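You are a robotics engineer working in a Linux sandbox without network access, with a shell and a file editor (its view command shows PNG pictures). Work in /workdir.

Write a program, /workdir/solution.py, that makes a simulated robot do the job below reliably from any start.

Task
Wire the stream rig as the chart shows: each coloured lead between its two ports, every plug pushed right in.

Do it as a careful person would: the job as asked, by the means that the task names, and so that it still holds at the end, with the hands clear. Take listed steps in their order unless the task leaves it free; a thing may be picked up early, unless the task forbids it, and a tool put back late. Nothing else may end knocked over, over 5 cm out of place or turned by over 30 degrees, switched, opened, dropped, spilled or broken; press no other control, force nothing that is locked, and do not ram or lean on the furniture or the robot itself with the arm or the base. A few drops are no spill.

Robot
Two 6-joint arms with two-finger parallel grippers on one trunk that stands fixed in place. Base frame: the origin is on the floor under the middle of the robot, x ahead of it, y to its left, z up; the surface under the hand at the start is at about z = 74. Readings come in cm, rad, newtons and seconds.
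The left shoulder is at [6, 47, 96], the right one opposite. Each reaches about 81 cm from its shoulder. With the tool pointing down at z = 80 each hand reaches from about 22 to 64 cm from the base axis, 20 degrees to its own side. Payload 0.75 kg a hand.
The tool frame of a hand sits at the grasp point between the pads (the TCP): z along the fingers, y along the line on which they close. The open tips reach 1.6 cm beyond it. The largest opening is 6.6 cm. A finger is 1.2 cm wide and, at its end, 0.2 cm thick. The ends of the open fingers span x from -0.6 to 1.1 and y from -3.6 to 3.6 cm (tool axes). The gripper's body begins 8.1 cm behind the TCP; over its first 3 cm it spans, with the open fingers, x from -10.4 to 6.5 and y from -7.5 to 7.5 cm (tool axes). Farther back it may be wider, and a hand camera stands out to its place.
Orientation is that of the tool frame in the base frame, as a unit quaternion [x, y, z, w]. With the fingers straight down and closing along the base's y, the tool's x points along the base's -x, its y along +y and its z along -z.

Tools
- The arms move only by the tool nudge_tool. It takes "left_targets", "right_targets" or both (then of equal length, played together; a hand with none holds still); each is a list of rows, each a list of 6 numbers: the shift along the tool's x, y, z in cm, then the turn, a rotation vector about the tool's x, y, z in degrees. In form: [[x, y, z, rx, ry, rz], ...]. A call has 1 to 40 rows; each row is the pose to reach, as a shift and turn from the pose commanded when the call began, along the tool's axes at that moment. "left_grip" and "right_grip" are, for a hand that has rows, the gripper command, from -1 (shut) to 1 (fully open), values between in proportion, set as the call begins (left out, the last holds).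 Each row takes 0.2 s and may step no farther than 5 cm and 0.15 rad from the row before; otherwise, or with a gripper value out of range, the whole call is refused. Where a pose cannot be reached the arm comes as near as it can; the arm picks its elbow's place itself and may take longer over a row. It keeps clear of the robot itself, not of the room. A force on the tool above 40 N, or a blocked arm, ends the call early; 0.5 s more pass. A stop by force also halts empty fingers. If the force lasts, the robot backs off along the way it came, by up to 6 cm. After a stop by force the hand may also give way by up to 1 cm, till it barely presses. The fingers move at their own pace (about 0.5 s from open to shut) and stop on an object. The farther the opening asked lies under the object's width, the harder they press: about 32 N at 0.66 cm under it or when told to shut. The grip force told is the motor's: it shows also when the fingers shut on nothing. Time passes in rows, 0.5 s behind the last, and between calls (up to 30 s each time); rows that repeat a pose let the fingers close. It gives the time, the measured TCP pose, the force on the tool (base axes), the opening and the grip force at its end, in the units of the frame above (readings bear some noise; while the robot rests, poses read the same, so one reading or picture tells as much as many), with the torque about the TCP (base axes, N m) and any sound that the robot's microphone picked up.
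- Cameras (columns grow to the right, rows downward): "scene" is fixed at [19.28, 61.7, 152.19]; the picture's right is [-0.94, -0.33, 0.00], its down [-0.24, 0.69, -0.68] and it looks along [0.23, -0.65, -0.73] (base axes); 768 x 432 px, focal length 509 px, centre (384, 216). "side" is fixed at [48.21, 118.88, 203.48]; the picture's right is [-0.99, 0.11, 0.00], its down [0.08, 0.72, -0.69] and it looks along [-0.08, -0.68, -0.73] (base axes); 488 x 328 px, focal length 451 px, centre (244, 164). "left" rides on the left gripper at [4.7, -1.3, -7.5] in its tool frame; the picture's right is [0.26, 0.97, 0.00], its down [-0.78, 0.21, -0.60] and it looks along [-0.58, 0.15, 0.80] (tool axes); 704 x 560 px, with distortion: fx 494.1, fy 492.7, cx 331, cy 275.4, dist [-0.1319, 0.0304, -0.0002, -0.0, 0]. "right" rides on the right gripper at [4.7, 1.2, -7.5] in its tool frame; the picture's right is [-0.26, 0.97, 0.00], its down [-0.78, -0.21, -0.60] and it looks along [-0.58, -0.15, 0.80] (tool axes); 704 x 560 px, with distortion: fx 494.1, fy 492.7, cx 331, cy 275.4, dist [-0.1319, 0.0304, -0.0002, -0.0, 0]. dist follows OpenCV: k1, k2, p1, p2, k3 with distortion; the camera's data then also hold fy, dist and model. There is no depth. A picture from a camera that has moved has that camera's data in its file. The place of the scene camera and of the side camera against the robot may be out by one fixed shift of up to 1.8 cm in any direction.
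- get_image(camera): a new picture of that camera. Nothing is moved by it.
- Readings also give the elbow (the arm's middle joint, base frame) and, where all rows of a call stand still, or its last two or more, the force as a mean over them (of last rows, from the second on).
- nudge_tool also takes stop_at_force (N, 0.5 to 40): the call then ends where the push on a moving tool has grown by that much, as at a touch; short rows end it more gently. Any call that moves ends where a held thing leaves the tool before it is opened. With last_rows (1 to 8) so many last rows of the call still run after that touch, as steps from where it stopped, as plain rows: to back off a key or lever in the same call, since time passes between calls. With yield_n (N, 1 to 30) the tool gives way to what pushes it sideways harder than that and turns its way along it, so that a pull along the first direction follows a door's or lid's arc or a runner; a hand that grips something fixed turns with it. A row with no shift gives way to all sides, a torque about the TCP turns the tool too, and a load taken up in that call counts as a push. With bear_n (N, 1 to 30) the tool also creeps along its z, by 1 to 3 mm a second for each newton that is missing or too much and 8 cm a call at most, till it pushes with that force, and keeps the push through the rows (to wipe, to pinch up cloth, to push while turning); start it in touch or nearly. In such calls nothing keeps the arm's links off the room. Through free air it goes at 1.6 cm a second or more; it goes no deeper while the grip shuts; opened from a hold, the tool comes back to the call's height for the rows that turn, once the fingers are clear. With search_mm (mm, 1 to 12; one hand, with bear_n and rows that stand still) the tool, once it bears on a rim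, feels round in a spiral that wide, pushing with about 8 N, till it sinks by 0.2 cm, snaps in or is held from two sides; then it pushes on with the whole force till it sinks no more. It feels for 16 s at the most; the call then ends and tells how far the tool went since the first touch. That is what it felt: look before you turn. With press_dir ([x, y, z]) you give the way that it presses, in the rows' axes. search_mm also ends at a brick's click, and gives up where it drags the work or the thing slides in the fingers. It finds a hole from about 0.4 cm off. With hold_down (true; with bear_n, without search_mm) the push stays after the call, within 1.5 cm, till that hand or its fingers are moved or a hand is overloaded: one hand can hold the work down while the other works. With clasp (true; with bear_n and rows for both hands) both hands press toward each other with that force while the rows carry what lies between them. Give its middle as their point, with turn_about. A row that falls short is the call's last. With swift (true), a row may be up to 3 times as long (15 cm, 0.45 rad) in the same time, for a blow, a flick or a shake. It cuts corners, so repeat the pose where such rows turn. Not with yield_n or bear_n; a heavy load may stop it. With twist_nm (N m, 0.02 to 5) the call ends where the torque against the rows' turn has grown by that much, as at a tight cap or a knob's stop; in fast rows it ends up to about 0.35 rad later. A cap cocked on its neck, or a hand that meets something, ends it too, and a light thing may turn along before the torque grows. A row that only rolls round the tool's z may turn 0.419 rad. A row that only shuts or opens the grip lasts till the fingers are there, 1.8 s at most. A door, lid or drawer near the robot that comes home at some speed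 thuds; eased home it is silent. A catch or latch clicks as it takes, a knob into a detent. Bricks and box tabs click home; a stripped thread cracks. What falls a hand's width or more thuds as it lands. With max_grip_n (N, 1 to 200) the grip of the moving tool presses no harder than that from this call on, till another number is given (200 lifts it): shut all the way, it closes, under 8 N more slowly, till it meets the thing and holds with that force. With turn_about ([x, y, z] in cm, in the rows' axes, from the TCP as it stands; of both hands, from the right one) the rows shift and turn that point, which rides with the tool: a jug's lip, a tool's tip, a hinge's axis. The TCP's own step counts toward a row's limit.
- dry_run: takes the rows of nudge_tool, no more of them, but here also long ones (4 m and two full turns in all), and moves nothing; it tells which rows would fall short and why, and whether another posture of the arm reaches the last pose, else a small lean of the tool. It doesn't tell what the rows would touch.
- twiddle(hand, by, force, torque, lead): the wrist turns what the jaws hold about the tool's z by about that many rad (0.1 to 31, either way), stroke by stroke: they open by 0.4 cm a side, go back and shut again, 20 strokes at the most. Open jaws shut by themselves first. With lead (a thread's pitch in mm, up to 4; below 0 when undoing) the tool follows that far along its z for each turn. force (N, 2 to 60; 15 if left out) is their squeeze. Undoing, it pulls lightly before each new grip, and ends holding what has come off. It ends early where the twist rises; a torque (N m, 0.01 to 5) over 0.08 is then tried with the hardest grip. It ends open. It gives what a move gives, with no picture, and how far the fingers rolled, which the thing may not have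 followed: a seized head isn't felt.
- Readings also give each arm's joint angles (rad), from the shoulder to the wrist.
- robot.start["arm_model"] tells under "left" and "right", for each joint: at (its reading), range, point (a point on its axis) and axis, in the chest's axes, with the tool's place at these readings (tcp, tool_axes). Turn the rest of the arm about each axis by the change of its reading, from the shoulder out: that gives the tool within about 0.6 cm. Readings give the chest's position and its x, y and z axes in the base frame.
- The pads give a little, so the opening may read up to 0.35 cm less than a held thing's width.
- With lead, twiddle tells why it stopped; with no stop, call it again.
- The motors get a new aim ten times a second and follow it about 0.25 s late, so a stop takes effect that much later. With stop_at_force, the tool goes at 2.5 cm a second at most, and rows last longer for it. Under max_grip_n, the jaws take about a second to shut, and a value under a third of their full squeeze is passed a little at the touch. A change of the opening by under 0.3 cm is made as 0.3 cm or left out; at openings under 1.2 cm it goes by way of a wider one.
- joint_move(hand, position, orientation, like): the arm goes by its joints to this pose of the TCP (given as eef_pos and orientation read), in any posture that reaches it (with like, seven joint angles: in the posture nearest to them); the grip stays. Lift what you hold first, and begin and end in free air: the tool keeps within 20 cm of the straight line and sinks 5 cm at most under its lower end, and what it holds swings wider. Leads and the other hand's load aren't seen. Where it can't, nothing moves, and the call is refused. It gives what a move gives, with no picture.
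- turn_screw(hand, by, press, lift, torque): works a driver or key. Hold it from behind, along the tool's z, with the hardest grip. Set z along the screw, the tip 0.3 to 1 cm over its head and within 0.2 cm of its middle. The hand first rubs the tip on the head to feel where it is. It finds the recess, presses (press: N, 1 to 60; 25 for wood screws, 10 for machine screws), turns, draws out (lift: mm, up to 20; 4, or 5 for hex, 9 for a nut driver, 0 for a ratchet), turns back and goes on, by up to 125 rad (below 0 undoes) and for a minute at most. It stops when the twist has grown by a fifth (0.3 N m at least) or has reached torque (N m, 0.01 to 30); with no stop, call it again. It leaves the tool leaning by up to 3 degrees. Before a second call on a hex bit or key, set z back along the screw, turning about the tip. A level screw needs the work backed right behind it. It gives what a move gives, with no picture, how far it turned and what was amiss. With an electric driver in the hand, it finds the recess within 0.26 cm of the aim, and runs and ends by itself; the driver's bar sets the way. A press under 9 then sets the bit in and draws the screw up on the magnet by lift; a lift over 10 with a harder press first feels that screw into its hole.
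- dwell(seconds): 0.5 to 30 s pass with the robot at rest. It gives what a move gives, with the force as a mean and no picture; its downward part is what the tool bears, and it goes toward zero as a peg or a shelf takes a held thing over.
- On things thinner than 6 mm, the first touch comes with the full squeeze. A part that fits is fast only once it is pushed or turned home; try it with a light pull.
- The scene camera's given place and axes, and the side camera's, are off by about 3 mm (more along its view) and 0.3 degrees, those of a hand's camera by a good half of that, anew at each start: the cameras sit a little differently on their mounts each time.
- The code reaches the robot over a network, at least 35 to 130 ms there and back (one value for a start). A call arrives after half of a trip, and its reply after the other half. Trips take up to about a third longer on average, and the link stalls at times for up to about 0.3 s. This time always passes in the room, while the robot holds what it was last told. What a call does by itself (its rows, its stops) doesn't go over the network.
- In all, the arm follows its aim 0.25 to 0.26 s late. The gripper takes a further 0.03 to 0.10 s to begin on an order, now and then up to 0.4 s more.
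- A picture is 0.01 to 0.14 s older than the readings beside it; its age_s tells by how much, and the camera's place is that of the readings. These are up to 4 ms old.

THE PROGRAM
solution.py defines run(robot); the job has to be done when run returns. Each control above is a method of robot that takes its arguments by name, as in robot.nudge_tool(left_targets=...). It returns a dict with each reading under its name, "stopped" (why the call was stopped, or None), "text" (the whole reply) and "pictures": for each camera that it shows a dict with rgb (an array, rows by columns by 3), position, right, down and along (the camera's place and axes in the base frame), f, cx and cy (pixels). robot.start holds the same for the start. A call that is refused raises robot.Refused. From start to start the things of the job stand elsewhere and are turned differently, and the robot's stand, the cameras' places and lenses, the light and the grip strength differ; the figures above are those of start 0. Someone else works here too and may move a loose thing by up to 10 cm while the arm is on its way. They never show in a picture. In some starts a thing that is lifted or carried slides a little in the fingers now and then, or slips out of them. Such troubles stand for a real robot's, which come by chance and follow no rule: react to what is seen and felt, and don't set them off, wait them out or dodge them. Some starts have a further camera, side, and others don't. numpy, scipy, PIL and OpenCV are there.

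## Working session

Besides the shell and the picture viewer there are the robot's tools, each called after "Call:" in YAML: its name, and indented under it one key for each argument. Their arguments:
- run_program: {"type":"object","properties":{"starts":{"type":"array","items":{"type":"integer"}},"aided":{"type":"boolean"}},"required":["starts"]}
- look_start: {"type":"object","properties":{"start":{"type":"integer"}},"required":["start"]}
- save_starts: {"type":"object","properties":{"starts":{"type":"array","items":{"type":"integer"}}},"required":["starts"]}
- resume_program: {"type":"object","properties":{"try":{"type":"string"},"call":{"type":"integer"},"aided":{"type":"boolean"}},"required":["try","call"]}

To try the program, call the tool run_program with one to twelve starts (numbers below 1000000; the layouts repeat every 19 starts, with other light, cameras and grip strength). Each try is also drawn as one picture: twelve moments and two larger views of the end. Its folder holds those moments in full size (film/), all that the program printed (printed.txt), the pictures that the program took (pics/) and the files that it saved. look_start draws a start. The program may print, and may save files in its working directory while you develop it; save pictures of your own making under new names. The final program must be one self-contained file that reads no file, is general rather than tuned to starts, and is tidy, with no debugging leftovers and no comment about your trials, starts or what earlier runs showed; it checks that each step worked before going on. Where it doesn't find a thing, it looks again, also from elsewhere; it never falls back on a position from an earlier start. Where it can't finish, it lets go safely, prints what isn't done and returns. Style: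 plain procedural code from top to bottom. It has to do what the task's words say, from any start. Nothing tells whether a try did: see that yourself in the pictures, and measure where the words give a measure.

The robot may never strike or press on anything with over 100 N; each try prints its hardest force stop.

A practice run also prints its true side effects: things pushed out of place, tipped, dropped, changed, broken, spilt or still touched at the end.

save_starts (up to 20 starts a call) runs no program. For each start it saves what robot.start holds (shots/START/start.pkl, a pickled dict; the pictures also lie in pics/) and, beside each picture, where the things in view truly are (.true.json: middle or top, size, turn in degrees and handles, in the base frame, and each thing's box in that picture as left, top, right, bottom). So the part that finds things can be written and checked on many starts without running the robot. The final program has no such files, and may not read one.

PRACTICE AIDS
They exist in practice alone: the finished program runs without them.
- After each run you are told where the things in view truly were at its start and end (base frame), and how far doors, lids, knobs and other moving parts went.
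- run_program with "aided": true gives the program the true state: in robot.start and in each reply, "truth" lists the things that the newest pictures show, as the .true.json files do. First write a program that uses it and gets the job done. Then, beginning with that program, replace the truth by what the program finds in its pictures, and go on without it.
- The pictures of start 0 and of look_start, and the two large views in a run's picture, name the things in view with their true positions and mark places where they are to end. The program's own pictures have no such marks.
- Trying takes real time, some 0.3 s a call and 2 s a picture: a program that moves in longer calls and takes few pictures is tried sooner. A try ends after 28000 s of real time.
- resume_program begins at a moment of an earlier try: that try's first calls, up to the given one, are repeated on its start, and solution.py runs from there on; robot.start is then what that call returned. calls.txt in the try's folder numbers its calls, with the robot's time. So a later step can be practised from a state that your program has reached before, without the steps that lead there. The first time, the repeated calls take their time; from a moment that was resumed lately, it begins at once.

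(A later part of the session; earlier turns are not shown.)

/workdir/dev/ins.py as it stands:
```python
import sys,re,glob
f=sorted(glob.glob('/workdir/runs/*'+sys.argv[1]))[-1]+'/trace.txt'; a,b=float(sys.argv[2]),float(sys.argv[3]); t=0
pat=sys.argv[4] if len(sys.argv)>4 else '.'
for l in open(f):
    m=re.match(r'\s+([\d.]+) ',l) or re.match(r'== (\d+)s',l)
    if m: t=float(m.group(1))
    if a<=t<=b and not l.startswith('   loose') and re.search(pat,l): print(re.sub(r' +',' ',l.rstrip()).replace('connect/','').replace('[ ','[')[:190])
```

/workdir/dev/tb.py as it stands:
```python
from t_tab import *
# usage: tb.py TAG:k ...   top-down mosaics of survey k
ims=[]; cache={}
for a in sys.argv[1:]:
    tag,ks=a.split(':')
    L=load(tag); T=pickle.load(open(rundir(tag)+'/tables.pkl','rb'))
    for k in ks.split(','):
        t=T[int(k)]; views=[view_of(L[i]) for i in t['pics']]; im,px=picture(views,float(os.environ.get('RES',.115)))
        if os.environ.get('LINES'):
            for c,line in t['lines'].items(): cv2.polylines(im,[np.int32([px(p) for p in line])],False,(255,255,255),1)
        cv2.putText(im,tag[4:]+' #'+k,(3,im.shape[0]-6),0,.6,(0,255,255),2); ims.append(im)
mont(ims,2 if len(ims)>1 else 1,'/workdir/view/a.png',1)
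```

Call:
run_program:
  starts: [1,13,14,16]

```text
start 1: the program ran to its end; ended at 1277 s after 802 calls; force stops 0; side effects: none; picture: runs/022_start1/film.png
truly, at the start (base frame, cm): blue lead middle [33.4, 28.0, 74.3]; blue plug middle [44.0, 26.2, 74.7], turned -114.0 degrees; blue plug middle [41.9, 21.4, 74.7], turned -114.0 degrees; red lead middle [34.5, 16.2, 74.3]; red plug middle [44.5, 13.5, 74.5], turned -120.0 degrees; red plug middle [41.9, 9.0, 74.5], turned -120.0 degrees; black lead middle [30.7, 0.1, 74.3]; black plug middle [40.4, 3.3, 74.6], turned -86.0 degrees; black plug middle [40.8, -1.9, 74.6], turned -86.0 degrees; purple lead middle [29.0, -11.3, 74.3]; purple plug middle [38.5, -7.1, 74.5], turned -81.0 degrees; purple plug middle [39.4, -12.3, 74.5], turned -81.0 degrees; yellow lead middle [30.2, -23.5, 74.3]; yellow plug middle [38.7, -17.5, 74.7], turned -67.0 degrees; yellow plug middle [40.1, -21.1, 74.7], turned -63.0 degrees; orange lead middle [28.7, -33.0, 74.7]
truly, at the end (base frame, cm): blue lead middle [37.4, 30.2, 74.3]; blue plug middle [46.5, 26.2, 74.7], turned -132.0 degrees; blue plug middle [45.2, 22.5, 74.7], turned -125.0 degrees; red lead middle [38.7, 2.1, 76.8]; red plug middle [47.2, 12.4, 78.0], turned -90.0 degrees; red plug middle [47.2, -8.4, 78.0], turned -90.0 degrees; black lead middle [31.7, 30.5, 75.7]; black plug middle [41.2, 29.4, 75.0], turned -149.0 degrees; black plug middle [39.3, 25.4, 75.3], turned 54.0 degrees; purple lead middle [37.2, -15.6, 77.0]; purple plug middle [47.2, -12.8, 77.9], turned -90.0 degrees; purple plug middle [47.2, -18.8, 77.9], turned -90.0 degrees; yellow lead middle [37.7, -1.0, 76.1]; yellow plug middle [47.6, 2.0,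 78.0], turned -90.0 degrees; yellow plug middle [47.6, -4.0, 78.0], turned -90.0 degrees; orange lead middle [28.8, -33.5, 74.6]
Not done: CONSOLE LAN, CONSOLE VIDEO, CAPTURE VIDEO, ROUTER LAN 1, INTERFACE MIC, INTERFACE PHONES, PREAMP OUT, PHONES AMP IN (last trouble: the green cable was not pinched properly).
real 1284s cpu 160s pics 137 rss 297

start 13: the program ran to its end; ended at 1335 s after 931 calls; force stops 0; side effects: none; picture: runs/022_start13/film.png
truly, at the start (base frame, cm): blue lead middle [35.2, 26.7, 74.3]; blue plug middle [45.0, 31.0, 74.7], turned -80.0 degrees; blue plug middle [45.9, 25.9, 74.7], turned -80.0 degrees; red lead middle [28.5, 12.1, 74.3]; red plug middle [38.9, 12.5, 74.5], turned -103.0 degrees; red plug middle [37.7, 7.4, 74.5], turned -103.0 degrees; black lead middle [35.2, 0.5, 74.3]; black plug middle [44.4, 5.0, 74.6], turned -79.0 degrees; black plug middle [45.4, -0.1, 74.6], turned -79.0 degrees; purple lead middle [31.2, -14.6, 74.5]; purple plug middle [38.8, -7.4, 74.5], turned -59.0 degrees; purple plug middle [40.9, -11.6, 74.6], turned -57.0 degrees; yellow lead middle [31.9, -18.8, 74.3]; yellow plug middle [42.6, -17.7, 74.7], turned -96.0 degrees; yellow plug middle [41.0, -24.0, 74.7], turned -104.0 degrees; orange lead middle [25.5, -32.7, 74.3]
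truly, at the end (base frame, cm): blue lead middle [32.4, 25.9, 74.3]; blue plug middle [42.0, 30.4, 74.7], turned -79.0 degrees; blue plug middle [43.1, 25.3, 74.7], turned -79.0 degrees; red lead middle [38.8, 2.0, 76.6]; red plug middle [47.2, 12.4, 78.0], turned -89.0 degrees; red plug middle [47.2, -8.4, 77.9], turned -90.0 degrees; black lead middle [38.8, 19.5, 80.1]; black plug middle [47.2, 22.8, 78.1], turned -90.0 degrees; black plug middle [47.2, 16.8, 78.0], turned -90.0 degrees; purple lead middle [37.3, -15.9, 76.2]; purple plug middle [47.2, -12.8, 77.9], turned -90.0 degrees; purple plug middle [47.2, -18.8, 78.0], turned -90.0 degrees; yellow lead middle [37.7, -1.2, 75.9]; yellow plug middle [47.6, 2.0, 77.9], turned -90.0 degrees; yellow plug middle [47.6, -4.0, 78.0], turned -90.0 degrees; orange lead middle [38.4, -34.7, 76.1]
Not done: CONSOLE LAN, ROUTER LAN 1 (last trouble: the blue cable was not pinched properly).
real 1413s cpu 157s pics 156 rss 307

start 14: the program ran to its end; ended at 1454 s after 957 calls; force stops 0; side effects: none; picture: runs/022_start14/film.png
truly, at the start (base frame, cm): blue lead middle [31.2, 36.1, 74.3]; blue plug middle [41.8, 36.7, 74.7], turned -101.0 degrees; blue plug middle [40.9, 31.6, 74.7], turned -101.0 degrees; red lead middle [40.9, 18.4, 74.3]; red plug middle [49.7, 23.8, 74.5], turned -72.0 degrees; red plug middle [51.3, 18.9, 74.5], turned -72.0 degrees; black lead middle [34.3, 9.8, 74.3]; black plug middle [43.1, 15.1, 74.6], turned -74.0 degrees; black plug middle [44.5, 10.1, 74.6], turned -74.0 degrees; purple lead middle [35.1, 1.3, 74.3]; purple plug middle [45.0, 4.4, 74.5], turned -87.0 degrees; purple plug middle [45.3, -0.8, 74.5], turned -87.0 degrees; yellow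 lead middle [36.2, -6.6, 74.3]; yellow plug middle [46.5, -4.5, 74.7], turned -93.0 degrees; yellow plug middle [46.2, -9.7, 74.7], turned -93.0 degrees; orange lead middle [39.2, -22.1, 74.3]
truly, at the end (base frame, cm): blue lead middle [43.7, 26.8, 76.6]; blue plug middle [52.6, 37.2, 78.0], turned -90.0 degrees; blue plug middle [52.6, 16.4, 78.0], turned -90.0 degrees; red lead middle [43.9, 12.3, 76.1]; red plug middle [52.2, 22.4, 78.0], turned -90.0 degrees; red plug middle [52.2, 1.6, 77.9], turned -91.0 degrees; black lead middle [43.2, 29.0, 78.5]; black plug middle [52.2, 32.8, 78.0], turned -90.0 degrees; black plug middle [52.2, 26.8, 78.0], turned -89.0 degrees; purple lead middle [42.4, -5.1, 76.1]; purple plug middle [52.2, -2.8, 78.0], turned -90.0 degrees; purple plug middle [52.2, -8.8, 77.9], turned -90.0 degrees; yellow lead middle [35.8, 1.9, 77.0]; yellow plug middle [41.2, 5.6, 74.7], turned -107.0 degrees; yellow plug middle [44.3, 1.7, 74.7], turned -62.0 degrees; orange lead middle [33.9, -35.3, 74.3]
Not done: ROUTER LAN 2, MINI PC LAN, INTERFACE PHONES, PREAMP OUT, PHONES AMP IN (last trouble: the yellow plug is not where it was seen).
real 1631s cpu 170s pics 165 rss 367

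start 16: the program ran to its end; ended at 1660 s after 1119 calls; force stops 0; side effects: rig yellow lead a on the floor; rig yellow lead b on the floor; picture: runs/022_start16/film.png
truly, at the start (base frame, cm): blue lead middle [39.7, 34.0, 74.3]; blue plug middle [50.4, 33.6, 74.7], turned -106.0 degrees; blue plug middle [48.9, 28.6, 74.7], turned -106.0 degrees; red lead middle [32.8, 17.7, 74.3]; red plug middle [41.6, 23.0, 74.5], turned -72.0 degrees; red plug middle [43.2, 18.2, 74.5], turned -77.0 degrees; black lead middle [41.4, 12.9, 74.3]; black plug middle [51.4, 14.6, 74.6], turned -95.0 degrees; black plug middle [51.0, 9.5, 74.6], turned -95.0 degrees; purple lead middle [35.0, 0.3, 74.3]; purple plug middle [45.1, 3.0, 74.5], turned -89.0 degrees; purple plug middle [45.2, -2.2, 74.5], turned -89.0 degrees; yellow lead middle [38.7, -9.2, 74.3]; yellow plug middle [49.0, -7.5, 74.7], turned -95.0 degrees; yellow plug middle [48.6, -12.7, 74.7], turned -95.0 degrees; orange lead middle [38.7, -16.1, 74.3]
truly, at the end (base frame, cm): blue lead middle [43.6, 26.7, 76.6]; blue plug middle [52.6, 37.1, 78.0], turned -88.0 degrees; blue plug middle [52.6, 16.4, 78.0], turned -90.0 degrees; red lead middle [43.9, 12.1, 76.2]; red plug middle [52.2, 22.3, 78.0], turned -89.0 degrees; red plug middle [52.2, 1.6, 78.0], turned -90.0 degrees; black lead middle [42.6, 29.6, 78.0]; black plug middle [52.2, 32.8, 78.0], turned -91.0 degrees; black plug middle [52.2, 26.8, 78.0], turned -90.0 degrees; purple lead middle [42.3, -5.8, 76.1]; purple plug middle [52.2, -2.8, 77.9], turned -90.0 degrees; purple plug middle [52.2, -8.8, 78.0], turned -90.0 degrees; yellow lead middle [29.4, -57.8, 2.2]; yellow plug middle [38.7, -58.9, 0.9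], turned 115.0 degrees; yellow plug middle [38.2, -51.1, 1.0], turned 112.0 degrees; orange lead middle [43.3, -24.9, 76.4]
Not done: ROUTER LAN 2, MINI PC LAN (last trouble: the yellow plug is not where it was seen).
real 1717s cpu 193s pics 253 rss 390
```

```bash
cd /workdir/dev; N=26 python3 sm.py 022_start1 022_start13 022_start14 022_start16
```

```text
#### 022_start1
34s black -24,8>34 #0 l
70s yellow -25,-18>9 #1 B<K r [13:pinch]
96s yellow -25,-18>8 #2 B<K r [15:pinch]
121s yellow -24,-18>9 #3 B<K r [17:pinch]
147s yellow -24,-18>9 #4 r [19:pinch]
173s yellow -24,-18>9 #5 r [21:pinch]
199s yellow -24,-18>9 #6 B<K r [23:pinch]
226s yellow -24,-18>9 #7 B<K r [25:pinch]
251s green -21,-33>8 #8 B<K r [27:pinch]
276s yellow -24,-18>8 #9 B<K r [29:pinch]
300s green -21,-33>9 #10 r [31:pinch]
324s green -21,-33>9 #11 B<K r [33:pinch]
348s green -21,-33>8 #12 r [35:pinch]
373s purple -26,-5>-34 #13 B<K r [37:pinch]
390s yellow -23,-17>8 #14 B<K r [39:pinch]
416s purple -26,-5>16 #15 B<K r
454s Yl(-9.3,-8.9,15;0.98) #16 B<K r45 +
501s Yr(-10.7,-4.0,-58;0.94) #17 B<K,P<Y r15 - +
557s green -21,-33>-14 #18 B<K r [55:pinch]
573s orange -26,-26>-3 #19 B<K r [57:pinch]
588s green -21,-33>-14 #20 B<K r [59:pinch]
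604s orange -26,-26>-4 #21 B<K r [61:pinch]
618s green -21,-33>-14 #22 B<K r [63:pinch]
634s purple -25,18>-8 #23 B<K r [65:pinch]
656s purple -25,18>-4 #24 B<K r [67:pinch]
676s purple -25,18>-8 #25 B<K r [69:pinch]
#### 022_start13
34s blue -20,33>38 #0 Y<P l [:pinch]
49s blue -20,34>38 #1 Y<P l [13:pinch]
64s blue -21,33>38 #2 Y<P l [15:pinch]
80s purple -23,-10>-2 #3 Y<P r
106s black -20,7>28 #4 l
133s yellow -24,-10>9 #5 B<K r [21:pinch]
159s yellow -24,-10>9 #6 B<K r [23:pinch]
186s yellow -25,-11>9 #7 B<K r [25:pinch]
212s yellow -25,-11>9 #8 B<K r [27:pinch]
238s yellow -24,-10>9 #9 B<K r
274s green -24,-35>-14 #10 B<K r [31:pinch]
290s green -24,-35>-14 #11 B<K r [33:pinch]
306s green -24,-35>-14 #12 B<K r [35:pinch]
322s green -24,-35>-14 #13 B<K r [37:pinch]
337s Pr(-9.3,-3.5,4;0.98) #14 B<K r15 - +
386s Pl(-9.6,3.0,47;0.98) #15 B<K r15 +
428s Yl(-8.8,10.2,-7;0.98) #16 B<K l20 - +
484s Yr(-2.3,5.9,-1;0.98) #17 B<K DRAG-6 r
507s Yr(-9.1,0.4,-52;0.98) #18 B<K r15 put-10.0,4.0,-25
530s Yr(-7.4,1.7,-47;0.99) #19 B<K r15 +
574s red -27,21>10 #20 B<K l [68:pinch]
590s red -27,21>10 #21 B<K l [70:pinch]
605s Rl(-9.8,20.5,-13;0.98) #22 B<K l15 - +
656s Rr(-5.4,12.1,-27;0.98) #23 B<K l15 put-10.0,7.7,-13
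680s Rr(-10.1,7.1,-51;0.99) #24 B<K,Y<R r10 - +
733s orange -28,-27>10 #25 B<K,R<Y,Y<R r [89:pinch]
#### 022_start14
34s blue -28,35>39 #0 l [:pinch]
60s orange -21,-25>-39 #1 r
88s green -29,-28>-22 #2 DRAG6 r [15:pinch]
103s yellow -24,-8>-20 #3 r
129s Pr(-8.6,-2.8,1;0.99) #4 r25 - +
180s Pl(-8.0,1.6,41;0.98) #5 r30 - - +
246s black -25,6>-4 #6 l
280s red -19,14>6 #7 P<K l [37:stop 5 (left ]
299s yellow -38,-22>6 #8 P<K DRAG15 r
318s yellow -20,-24>6 #9 P<K r [41:pinch]
344s yellow -20,-24>6 #10 P<K r [43:pinch]
370s yellow -20,-24>6 #11 P<K r [45:pinch]
397s yellow -20,-25>6 #12 P<K r [47:pinch]
423s yellow -20,-25>6 #13 P<K r [49:pinch]
449s yellow -20,-25>6 #14 P<K r [51:pinch]
475s red -32,18>6 #15 P<K DRAG9 l [53:pinch]
492s black -36,-4>-6 #16 P<K DRAG13 r
512s red -33,18>6 #17 P<K DRAG10 l [57:pinch]
529s black -17,-5>-6 #18 P<K r [59:pinch]
552s black -17,-5>-6 #19 K<P r [61:pinch]
575s black -17,-5>-6 #20 K<P r [63:pinch]
599s yellow -20,-25>6 #21 K<P r [65:pinch]
625s black -18,-5>-6 #22 P<K r [67:pinch]
648s yellow -19,-25>6 #23 P<K r [69:pinch]
674s black -18,-5>-6 #24 P<K r [71:pinch]
699s black -18,-5>-6 #25 P<K r [73:pinch]
#### 022_start16
34s blue -21,34>39 #0 l [:pinch]
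50s blue -21,34>39 #1 l [13:pinch]
66s yellow -22,-11>-39 #2 r <thud,_thud> lack[yellow] g0 g0
137s Pr(-8.5,-4.1,1;0.62) #3 r15 + lack[yellow] g0 g0
199s Pl(-7.8,0.4,39;0.62) #4 r25 - - + lack[yellow] g0 g0
304s orange -21,-17>2 #5 r [55:pinch] lack[yellow] g0 g0
360s black -18,11>-10 #6 l lack[yellow] g0 g0
424s green -32,-32>2 #7 P<K DRAG9 r [75:pinch] lack[yellow] g0 g0
474s Rl(-12.1,21.1,18;0.62) #8 P<K l15 +
511s orange -22,-18>-39 #9 P<K r [90:pinch]
526s Rr(-4.0,14.1,-14;0.98) #10 P<K l25 - - - - [102:sits badly in the fingers] putNone
616s Rr(-9.5,0.3,-55;0.99) #11 P<K l25 - - + gap7=0.34
680s push_again 7 0.3396047054148747 #11 P<K gap7=0.32 l40 -
708s green -33,-32>6 #12 P<K DRAG10 r [117:pinch]
737s green -29,-31>6 #13 P<K DRAG6 r [119:pinch]
765s orange -21,-18>6 #14 P<K r [121:pinch]
789s yellow -12,54>10 #15 P<K l [123:pinch]
816s green -29,-31>6 #16 P<K DRAG6 r [125:pinch]
834s orange -21,-18>6 #17 P<K r [127:pinch]
858s yellow -13,51>8 #18 P<K l [129:pinch]
883s yellow -12,55>8 #19 P<K l [131:pinch]
901s yellow -14,55>8 #20 P<K l [133:pinch]
927s yellow -12,52>8 #21 P<K l [135:pinch]
954s Bl(-3.2,31.6,-14;0.99) #22 P<K l10 +
988s orange -21,-18>2 #23 P<K r [142:pinch]
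1011s Br(-5.0,26.6,-21;0.99) #24 P<K l10 +
```

```bash
cd /workdir/dev; python3 ins.py 022_start1 34 122 | grep -v "pic \|plan" | cut -c1-210 | head -60
```

```text
 34.2 r travel/swing/go [-12.96 -19.71 42.54] [-78. 9. -36.] F [-2. 0. -1.] w 6.6
== 34s carry black -24,8>34
 pinch left [-24.22 8.31 1.74] [-26. 34.68 2.94]
 40.1 l travel/swing/go [-20.66 14.05 27.64] [-7. -26. 1.] F [0. -0. 2.] w 2.4
 43.4 l travel/swing/go [-24.25 8.35 9.5 ] [-97. -0. 15.] F [-2. 5. 1.] w 2.4
 44.4 l travel/swing/go [-24.1 8.08 4.86] [-97. 0. 15.] F [0. -2. 2.] w 2.4
 45.4 l take_cable/settle/go [-24.25 8.46 2.86] [-96. -0. 15.] F [0. 2. 3.] w 2.4
 47.1 l carry/take_cable [-24.15 8.41 1.88] [-96. -0. 15.] F [0. -0. 6.] w 2.4
 48.1 l carry/take_cable/grip [-24.15 8.34 1.89] [-97. -0. 15.] F [1. -1. 6.] w 0.33
 49.5 l take_cable/swing/go [-22.6 8.83 7.52] [-96. -1. 14.] F [-0. 0. -5.] w 0.33
 51.2 l take_cable/swing/go [-17. 8.66 16.55] [-97. -0. 15.] F [0. -1. -4.] w 0.33
 52.8 l take_cable/swing/go [-12.16 9.08 25.35] [-96. 0. 15.] F [-6. 8. -3.] w 0.3
 56.0 l take_cable/swing/go [-14.01 34.52 25.56] [-90. 0. 16.] F [7. -4. 0.] w 0.3
 57.6 l take_cable/swing/go [-16.18 34.49 17.19] [-90. -0. 15.] F [1. -0. 3.] w 0.3
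 59.3 l take_cable/swing/go [-21.91 34.64 9.8 ] [-90. -0. 15.] F [1. -0. 3.] w 0.3
 60.7 l take_cable/swing/go [-25.97 34.58 3.06] [-90. 0. 15.] F [1. -2. 2.] w 0.3
 61.7 l take_cable/let_go/grip [-25.98 34.63 2.95] [-90. 0. 15.] F [1. -1. 1.] w 1.83
 62.9 l take_cable/let_go/go [-26.36 34.6 6.19] [-90. 1. 15.] F [4. -4. -3.] w 1.8
 63.9 l park/travel/go [-26.44 34.62 9.55] [-90. 0. 15.] F [-0. 0. -6.] w 1.8
 67.0 l travel/swing/go [-21.85 27.22 27.46] [-5. -27. 3.] F [1. -1. -4.] w 6.6
 70.0 l travel/swing/go [-12.93 19.13 41.6 ] [78. -8. -35.] F [-5. 4. -5.] w 6.6
== 70s carry yellow -25,-18>9
 pinch right [-23.7 -19.33 1.74] [-26. 8.82 2.94]
 76.5 r travel/swing/go [-20.64 -19.5 28.06] [31. 25. 7.] F [5. 1. 2.] w 2.43
 80.5 r travel/swing/go [-23.66 -19.33 9.51] [142. 0. 15.] F [1. 0. 4.] w 2.43
 81.7 r travel/swing/go [-23.73 -19.37 4.75] [142. 0. 15.] F [2. 1. 2.] w 2.43
 82.7 r take_cable/settle/go [-23.63 -19.33 2.8 ] [142. -0. 15.] F [1. 2. 3.] w 2.43
 84.5 r carry/take_cable [-23.76 -19.44 2.29] [142. 0. 15.] F [-0. -1. 3.] w 2.43
 85.5 r carry/take_cable/grip [-23.76 -19.4 2.3 ] [142. 0. 15.] F [0. 0. 3.] w 0.0
!! AMISS the yellow cable was not pinched properly
 86.5 r take_cable/let_go/grip [-23.74 -19.39 2.3 ] [142. 0. 15.] F [1. 0. 2.] w 1.8
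 87.6 r take_cable/let_go/go [-24.33 -19.52 4.98] [141. 1. 15.] F [4. 3. -4.] w 1.8
 88.6 r park/travel/go [-24.4 -19.54 9.48] [142. 1. 15.] F [-1. -0. -4.] w 1.8
 92.6 r travel/swing/go [-20.85 -19.61 27.7 ] [30. 25. 6.] F [0. 0. -4.] w 6.6
 96.2 r travel/swing/go [-13.08 -19.38 41.75] [-78. 8. -35.] F [-4. -0. -2.] w 6.6
== 96s carry yellow -25,-18>8
 pinch right [-23.83 -19.45 1.74] [-26. 7.32 2.94]
 102.3 r travel/swing/go [-20.42 -19.34 27.98] [27. 26. 6.] F [5. 2. 2.] w 2.4
 106.1 r travel/swing/go [-23.86 -19.51 9.49] [136. 0. 15.] F [0. 0. 2.] w 2.4
 107.1 r travel/swing/go [-23.84 -19.42 4.61] [136. 0. 15.] F [2. 1. 2.] w 2.4
 108.0 r take_cable/settle/go [-23.67 -19.45 2.93] [135. 0. 15.] F [2. 1. 3.] w 2.4
 109.8 r carry/take_cable [-23.73 -19.49 2.48] [135. -0. 15.] F [1. 0. 3.] w 2.4
 110.8 r carry/take_cable/grip [-23.82 -19.59 2.3 ] [135. 0. 15.] F [-2. -1. 2.] w 0.0
!! AMISS the yellow cable was not pinched properly
 111.8 r take_cable/let_go/grip [-23.83 -19.56 2.29] [135. 0. 15.] F [-1. -0. 3.] w 1.8
 112.9 r take_cable/let_go/go [-24.36 -19.77 5.08] [134. 1. 15.] F [4. 3. -4.] w 1.8
 113.9 r park/travel/go [-24.53 -19.72 9.67] [134. 0. 15.] F [-0. 0. -5.] w 1.8
 117.7 r travel/swing/go [-20.85 -19.55 27.79] [27. 26. 6.] F [0. 0. -4.] w 6.6
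 121.3 r travel/swing/go [-13.02 -19.49 41.61] [-78. 8. -36.] F [-5. -1. -4.] w 6.6
== 121s carry yellow -24,-18>9
 pinch right [-23.45 -18.99 1.74] [-26. 8.82 2.94]
```

```bash
cd /workdir/dev; RES=.15 python3 tb.py 022_start1:1,16,19 022_start13:5,14,25 022_start14:2,4,7,8,9,15 022_start16:2,3,7
```

```text
(no output)
```

View /workdir/view/a.png

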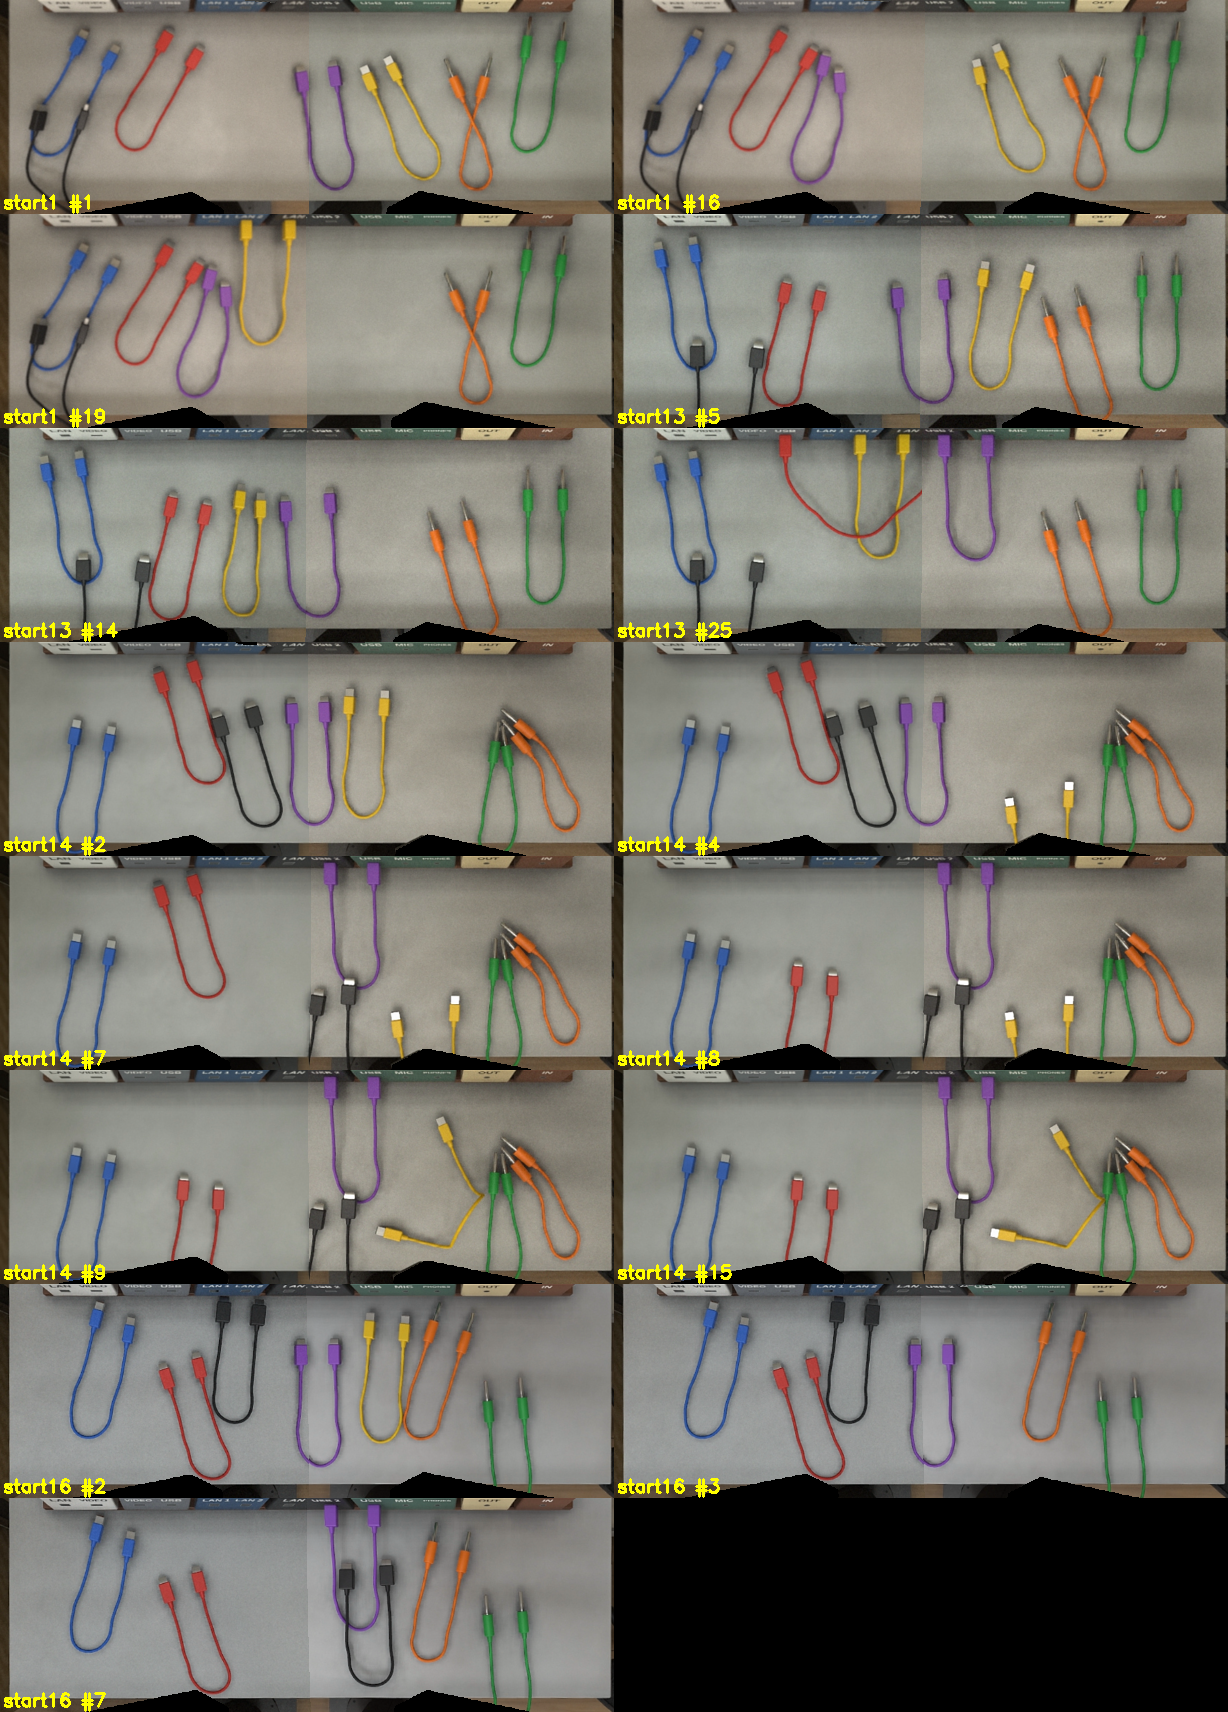

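```bash
cd /workdir/dev; python3 ins.py 022_start16 66 104 | grep -v "pic \|plan" | cut -c1-170 | head -24;  python3 ins.py 022_start14 103 126 | grep -v "pic \|plan" | cut -c1-170 | head -24; python3 ins.py 021_start1 47 66 | grep -v "pic \|plan" | cut -c1-170 | head -14; grep -h "carry/take_cable " ../runs/022_*/trace.txt | awk '{print $2,$6,$7,$8}' | tr -d '[]' | head -0
```

```text
== 66s carry yellow -22,-11>-39
 pinch right [-21.62 -10.84 1.6 ] [-26. -38.95 2.8 ]
 71.2 r travel/swing/go [-19.65 -15.17 27.48] [1. 18. -3.] F [1. 1. 3.] w 2.35
 74.6 r travel/swing/go [-21.37 -10.83 9.62] [89. -1. -0.] F [1. 1. 3.] w 2.35
 75.6 r travel/swing/go [-21.61 -10.81 4.62] [89. 0. 0.] F [0. 1. 1.] w 2.35
 76.5 r take_cable/settle/go [-21.58 -10.81 2.68] [89. 0. 0.] F [0. 2. 3.] w 2.35
 78.3 r carry/take_cable [-21.6 -10.88 1.72] [89. 0. 0.] F [-0. -1. 3.] w 2.35
 79.3 r carry/take_cable/grip [-21.59 -10.92 1.67] [88. -0. -0.] F [-2. -2. 3.] w 0.36
 80.9 r take_cable/swing/go [-19.84 -11.19 7.7 ] [89. 1. -1.] F [1. 0. -4.] w 0.36
 82.7 r take_cable/swing/go [-14.71 -11.45 16.36] [89. -0. 0.] F [0. 1. -5.] w 0.36
 84.0 r take_cable/swing/go [-11.93 -11.51 25.09] [88. 0. -0.] F [-7. -8. -2.] w 0.36
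 87.6 r take_cable/swing/go [-13.99 -38.99 25.13] [90. -0. 0.] F [7. 2. 1.] w 0.36
 89.2 r take_cable/swing/go [-16.01 -38.76 16.92] [90. -0. 0.] F [2. -0. 3.] w 0.36
 90.8 r take_cable/swing/go [-21.86 -39.01 9.72] [90. 0. -0.] F [2. 0. 4.] w 0.36
 92.4 r take_cable/swing/go [-25.98 -38.83 2.79] [90. 0. -0.] F [1. 1. 3.] w 0.36
 93.3 r take_cable/let_go/grip [-26.04 -38.81 2.66] [90. -0. -0.] F [2. 0. 2.] w 1.76
 94.6 r take_cable/let_go/go [-26.5 -38.84 5.87] [90. -0. 0.] F [4. 1. -4.] w 1.76
 95.6 r park/travel/go [-26.64 -38.86 9.61] [90. -0. 0.] F [2. -0. -5.] w 1.76
 99.0 r travel/swing/go [-21.96 -29.31 27.48] [0. 17. 2.] F [0. 0. -3.] w 6.55 heard: thud, thud
 101.9 r travel/swing/go [-12.84 -19.61 41.7 ] [-78. 8. -35.] F [-5. -3. -5.] w 6.55
== 103s carry yellow -24,-8>-20
 pinch right [-24.21 -8.41 1.6 ] [-26. -19.55 2.8 ]
 108.0 r travel/swing/go [-24.88 -8.88 8.32] [-95. -1. 1.] F [-4. -6. 1.] w 2.38
 108.7 r travel/swing/go [-23.86 -8.38 4.66] [-95. -0. 0.] F [-2. -2. 2.] w 2.38
 109.7 r take_cable/settle/go [-24.14 -8.02 3.17] [-95. 0. -1.] F [0. 0. 2.] w 2.38
 110.4 r take_cable/settle/go [-24.13 -8.49 2.71] [-95. -0. 0.] F [-0. -0. 1.] w 2.38
 112.2 r carry/take_cable [-24.2 -8.61 1.72] [-95. -0. 0.] F [0. -1. 4.] w 2.38
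 113.1 r carry/take_cable/grip [-23.98 -8.74 1.7 ] [-95. -0. 0.] F [-1. -4. 3.] w 0.28
 114.5 r take_cable/swing/go [-22.7 -8.51 7.59] [-95. -1. 1.] F [0. 1. -5.] w 0.28
 116.2 r take_cable/swing/go [-17.09 -8.84 16.45] [-95. -0. -0.] F [2. 1. -5.] w 0.28
 117.8 r take_cable/swing/go [-12.37 -8.8 25.1 ] [-95. -0. -0.] F [-8. -10. -3.] w 0.28
 119.5 r take_cable/swing/go [-13.83 -19.63 24.9 ] [-90. -0. -0.] F [8. 5. 1.] w 0.28
 121.1 r take_cable/swing/go [-16.27 -19.46 17.1 ] [-90. 0. -0.] F [1. 0. 3.] w 0.28
 122.6 r take_cable/swing/go [-21.91 -19.52 9.71] [-90. 0. 0.] F [0. 0. 2.] w 0.28
 124.0 r take_cable/swing/go [-25.87 -19.62 2.82] [-90. -0. -0.] F [1. 1. 4.] w 0.28
 124.9 r take_cable/let_go/grip [-25.97 -19.55 2.76] [-90. 0. -0.] F [1. 2. 3.] w 1.79
 47.2 l carry/settle/go [-24.32 6.99 1.96] [-74. 0. 0.] F [1. -1. 5.] w 1.71
 48.0 l carry/settle/go [-24.29 6.68 1.9 ] [-74. -0. 0.] F [-4. 12. 7.] w 1.71
 49.0 l carry/grip [-24.29 6.67 1.88] [-74. -0. -0.] F [-3. 10. 7.] w 0.36
 width 0.36
 50.5 l carry/go [-24.25 7.16 9.32] [-72. 0. -0.] F [1. -2. -4.] w 0.36
 53.0 l carry/go [-24.47 6.7 26.29] [-74. -0. 0.] F [-1. 3. -4.] w 0.3
 56.2 l carry/swing/go [-11.96 27.95 26. ] [-80. -0. 0.] F [7. -6. 1.] w 0.3
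 58.1 l carry/go [-13.93 27.58 17.16] [-80. -0. 0.] F [2. -1. 3.] w 0.3
 59.8 l carry/go [-20.04 27.74 9.98] [-80. 0. -0.] F [1. -1. 3.] w 0.3
 61.3 l carry/go [-24.06 27.8 2.23] [-80. 0. 0.] F [0. -1. 3.] w 0.3
 62.1 l carry/let_go/grip [-24.12 27.85 2.13] [-80. 0. 0.] F [-0. 0. 1.] w 1.8
 63.3 l carry/let_go/go [-24.6 27.8 5.1] [-80. 0. -0.] F [2. -3. -4.] w 1.8
 64.2 l park/travel/go [-24.58 27.81 9.61] [-80. 0. -0.] F [-0. -0. -5.] w 1.8
```

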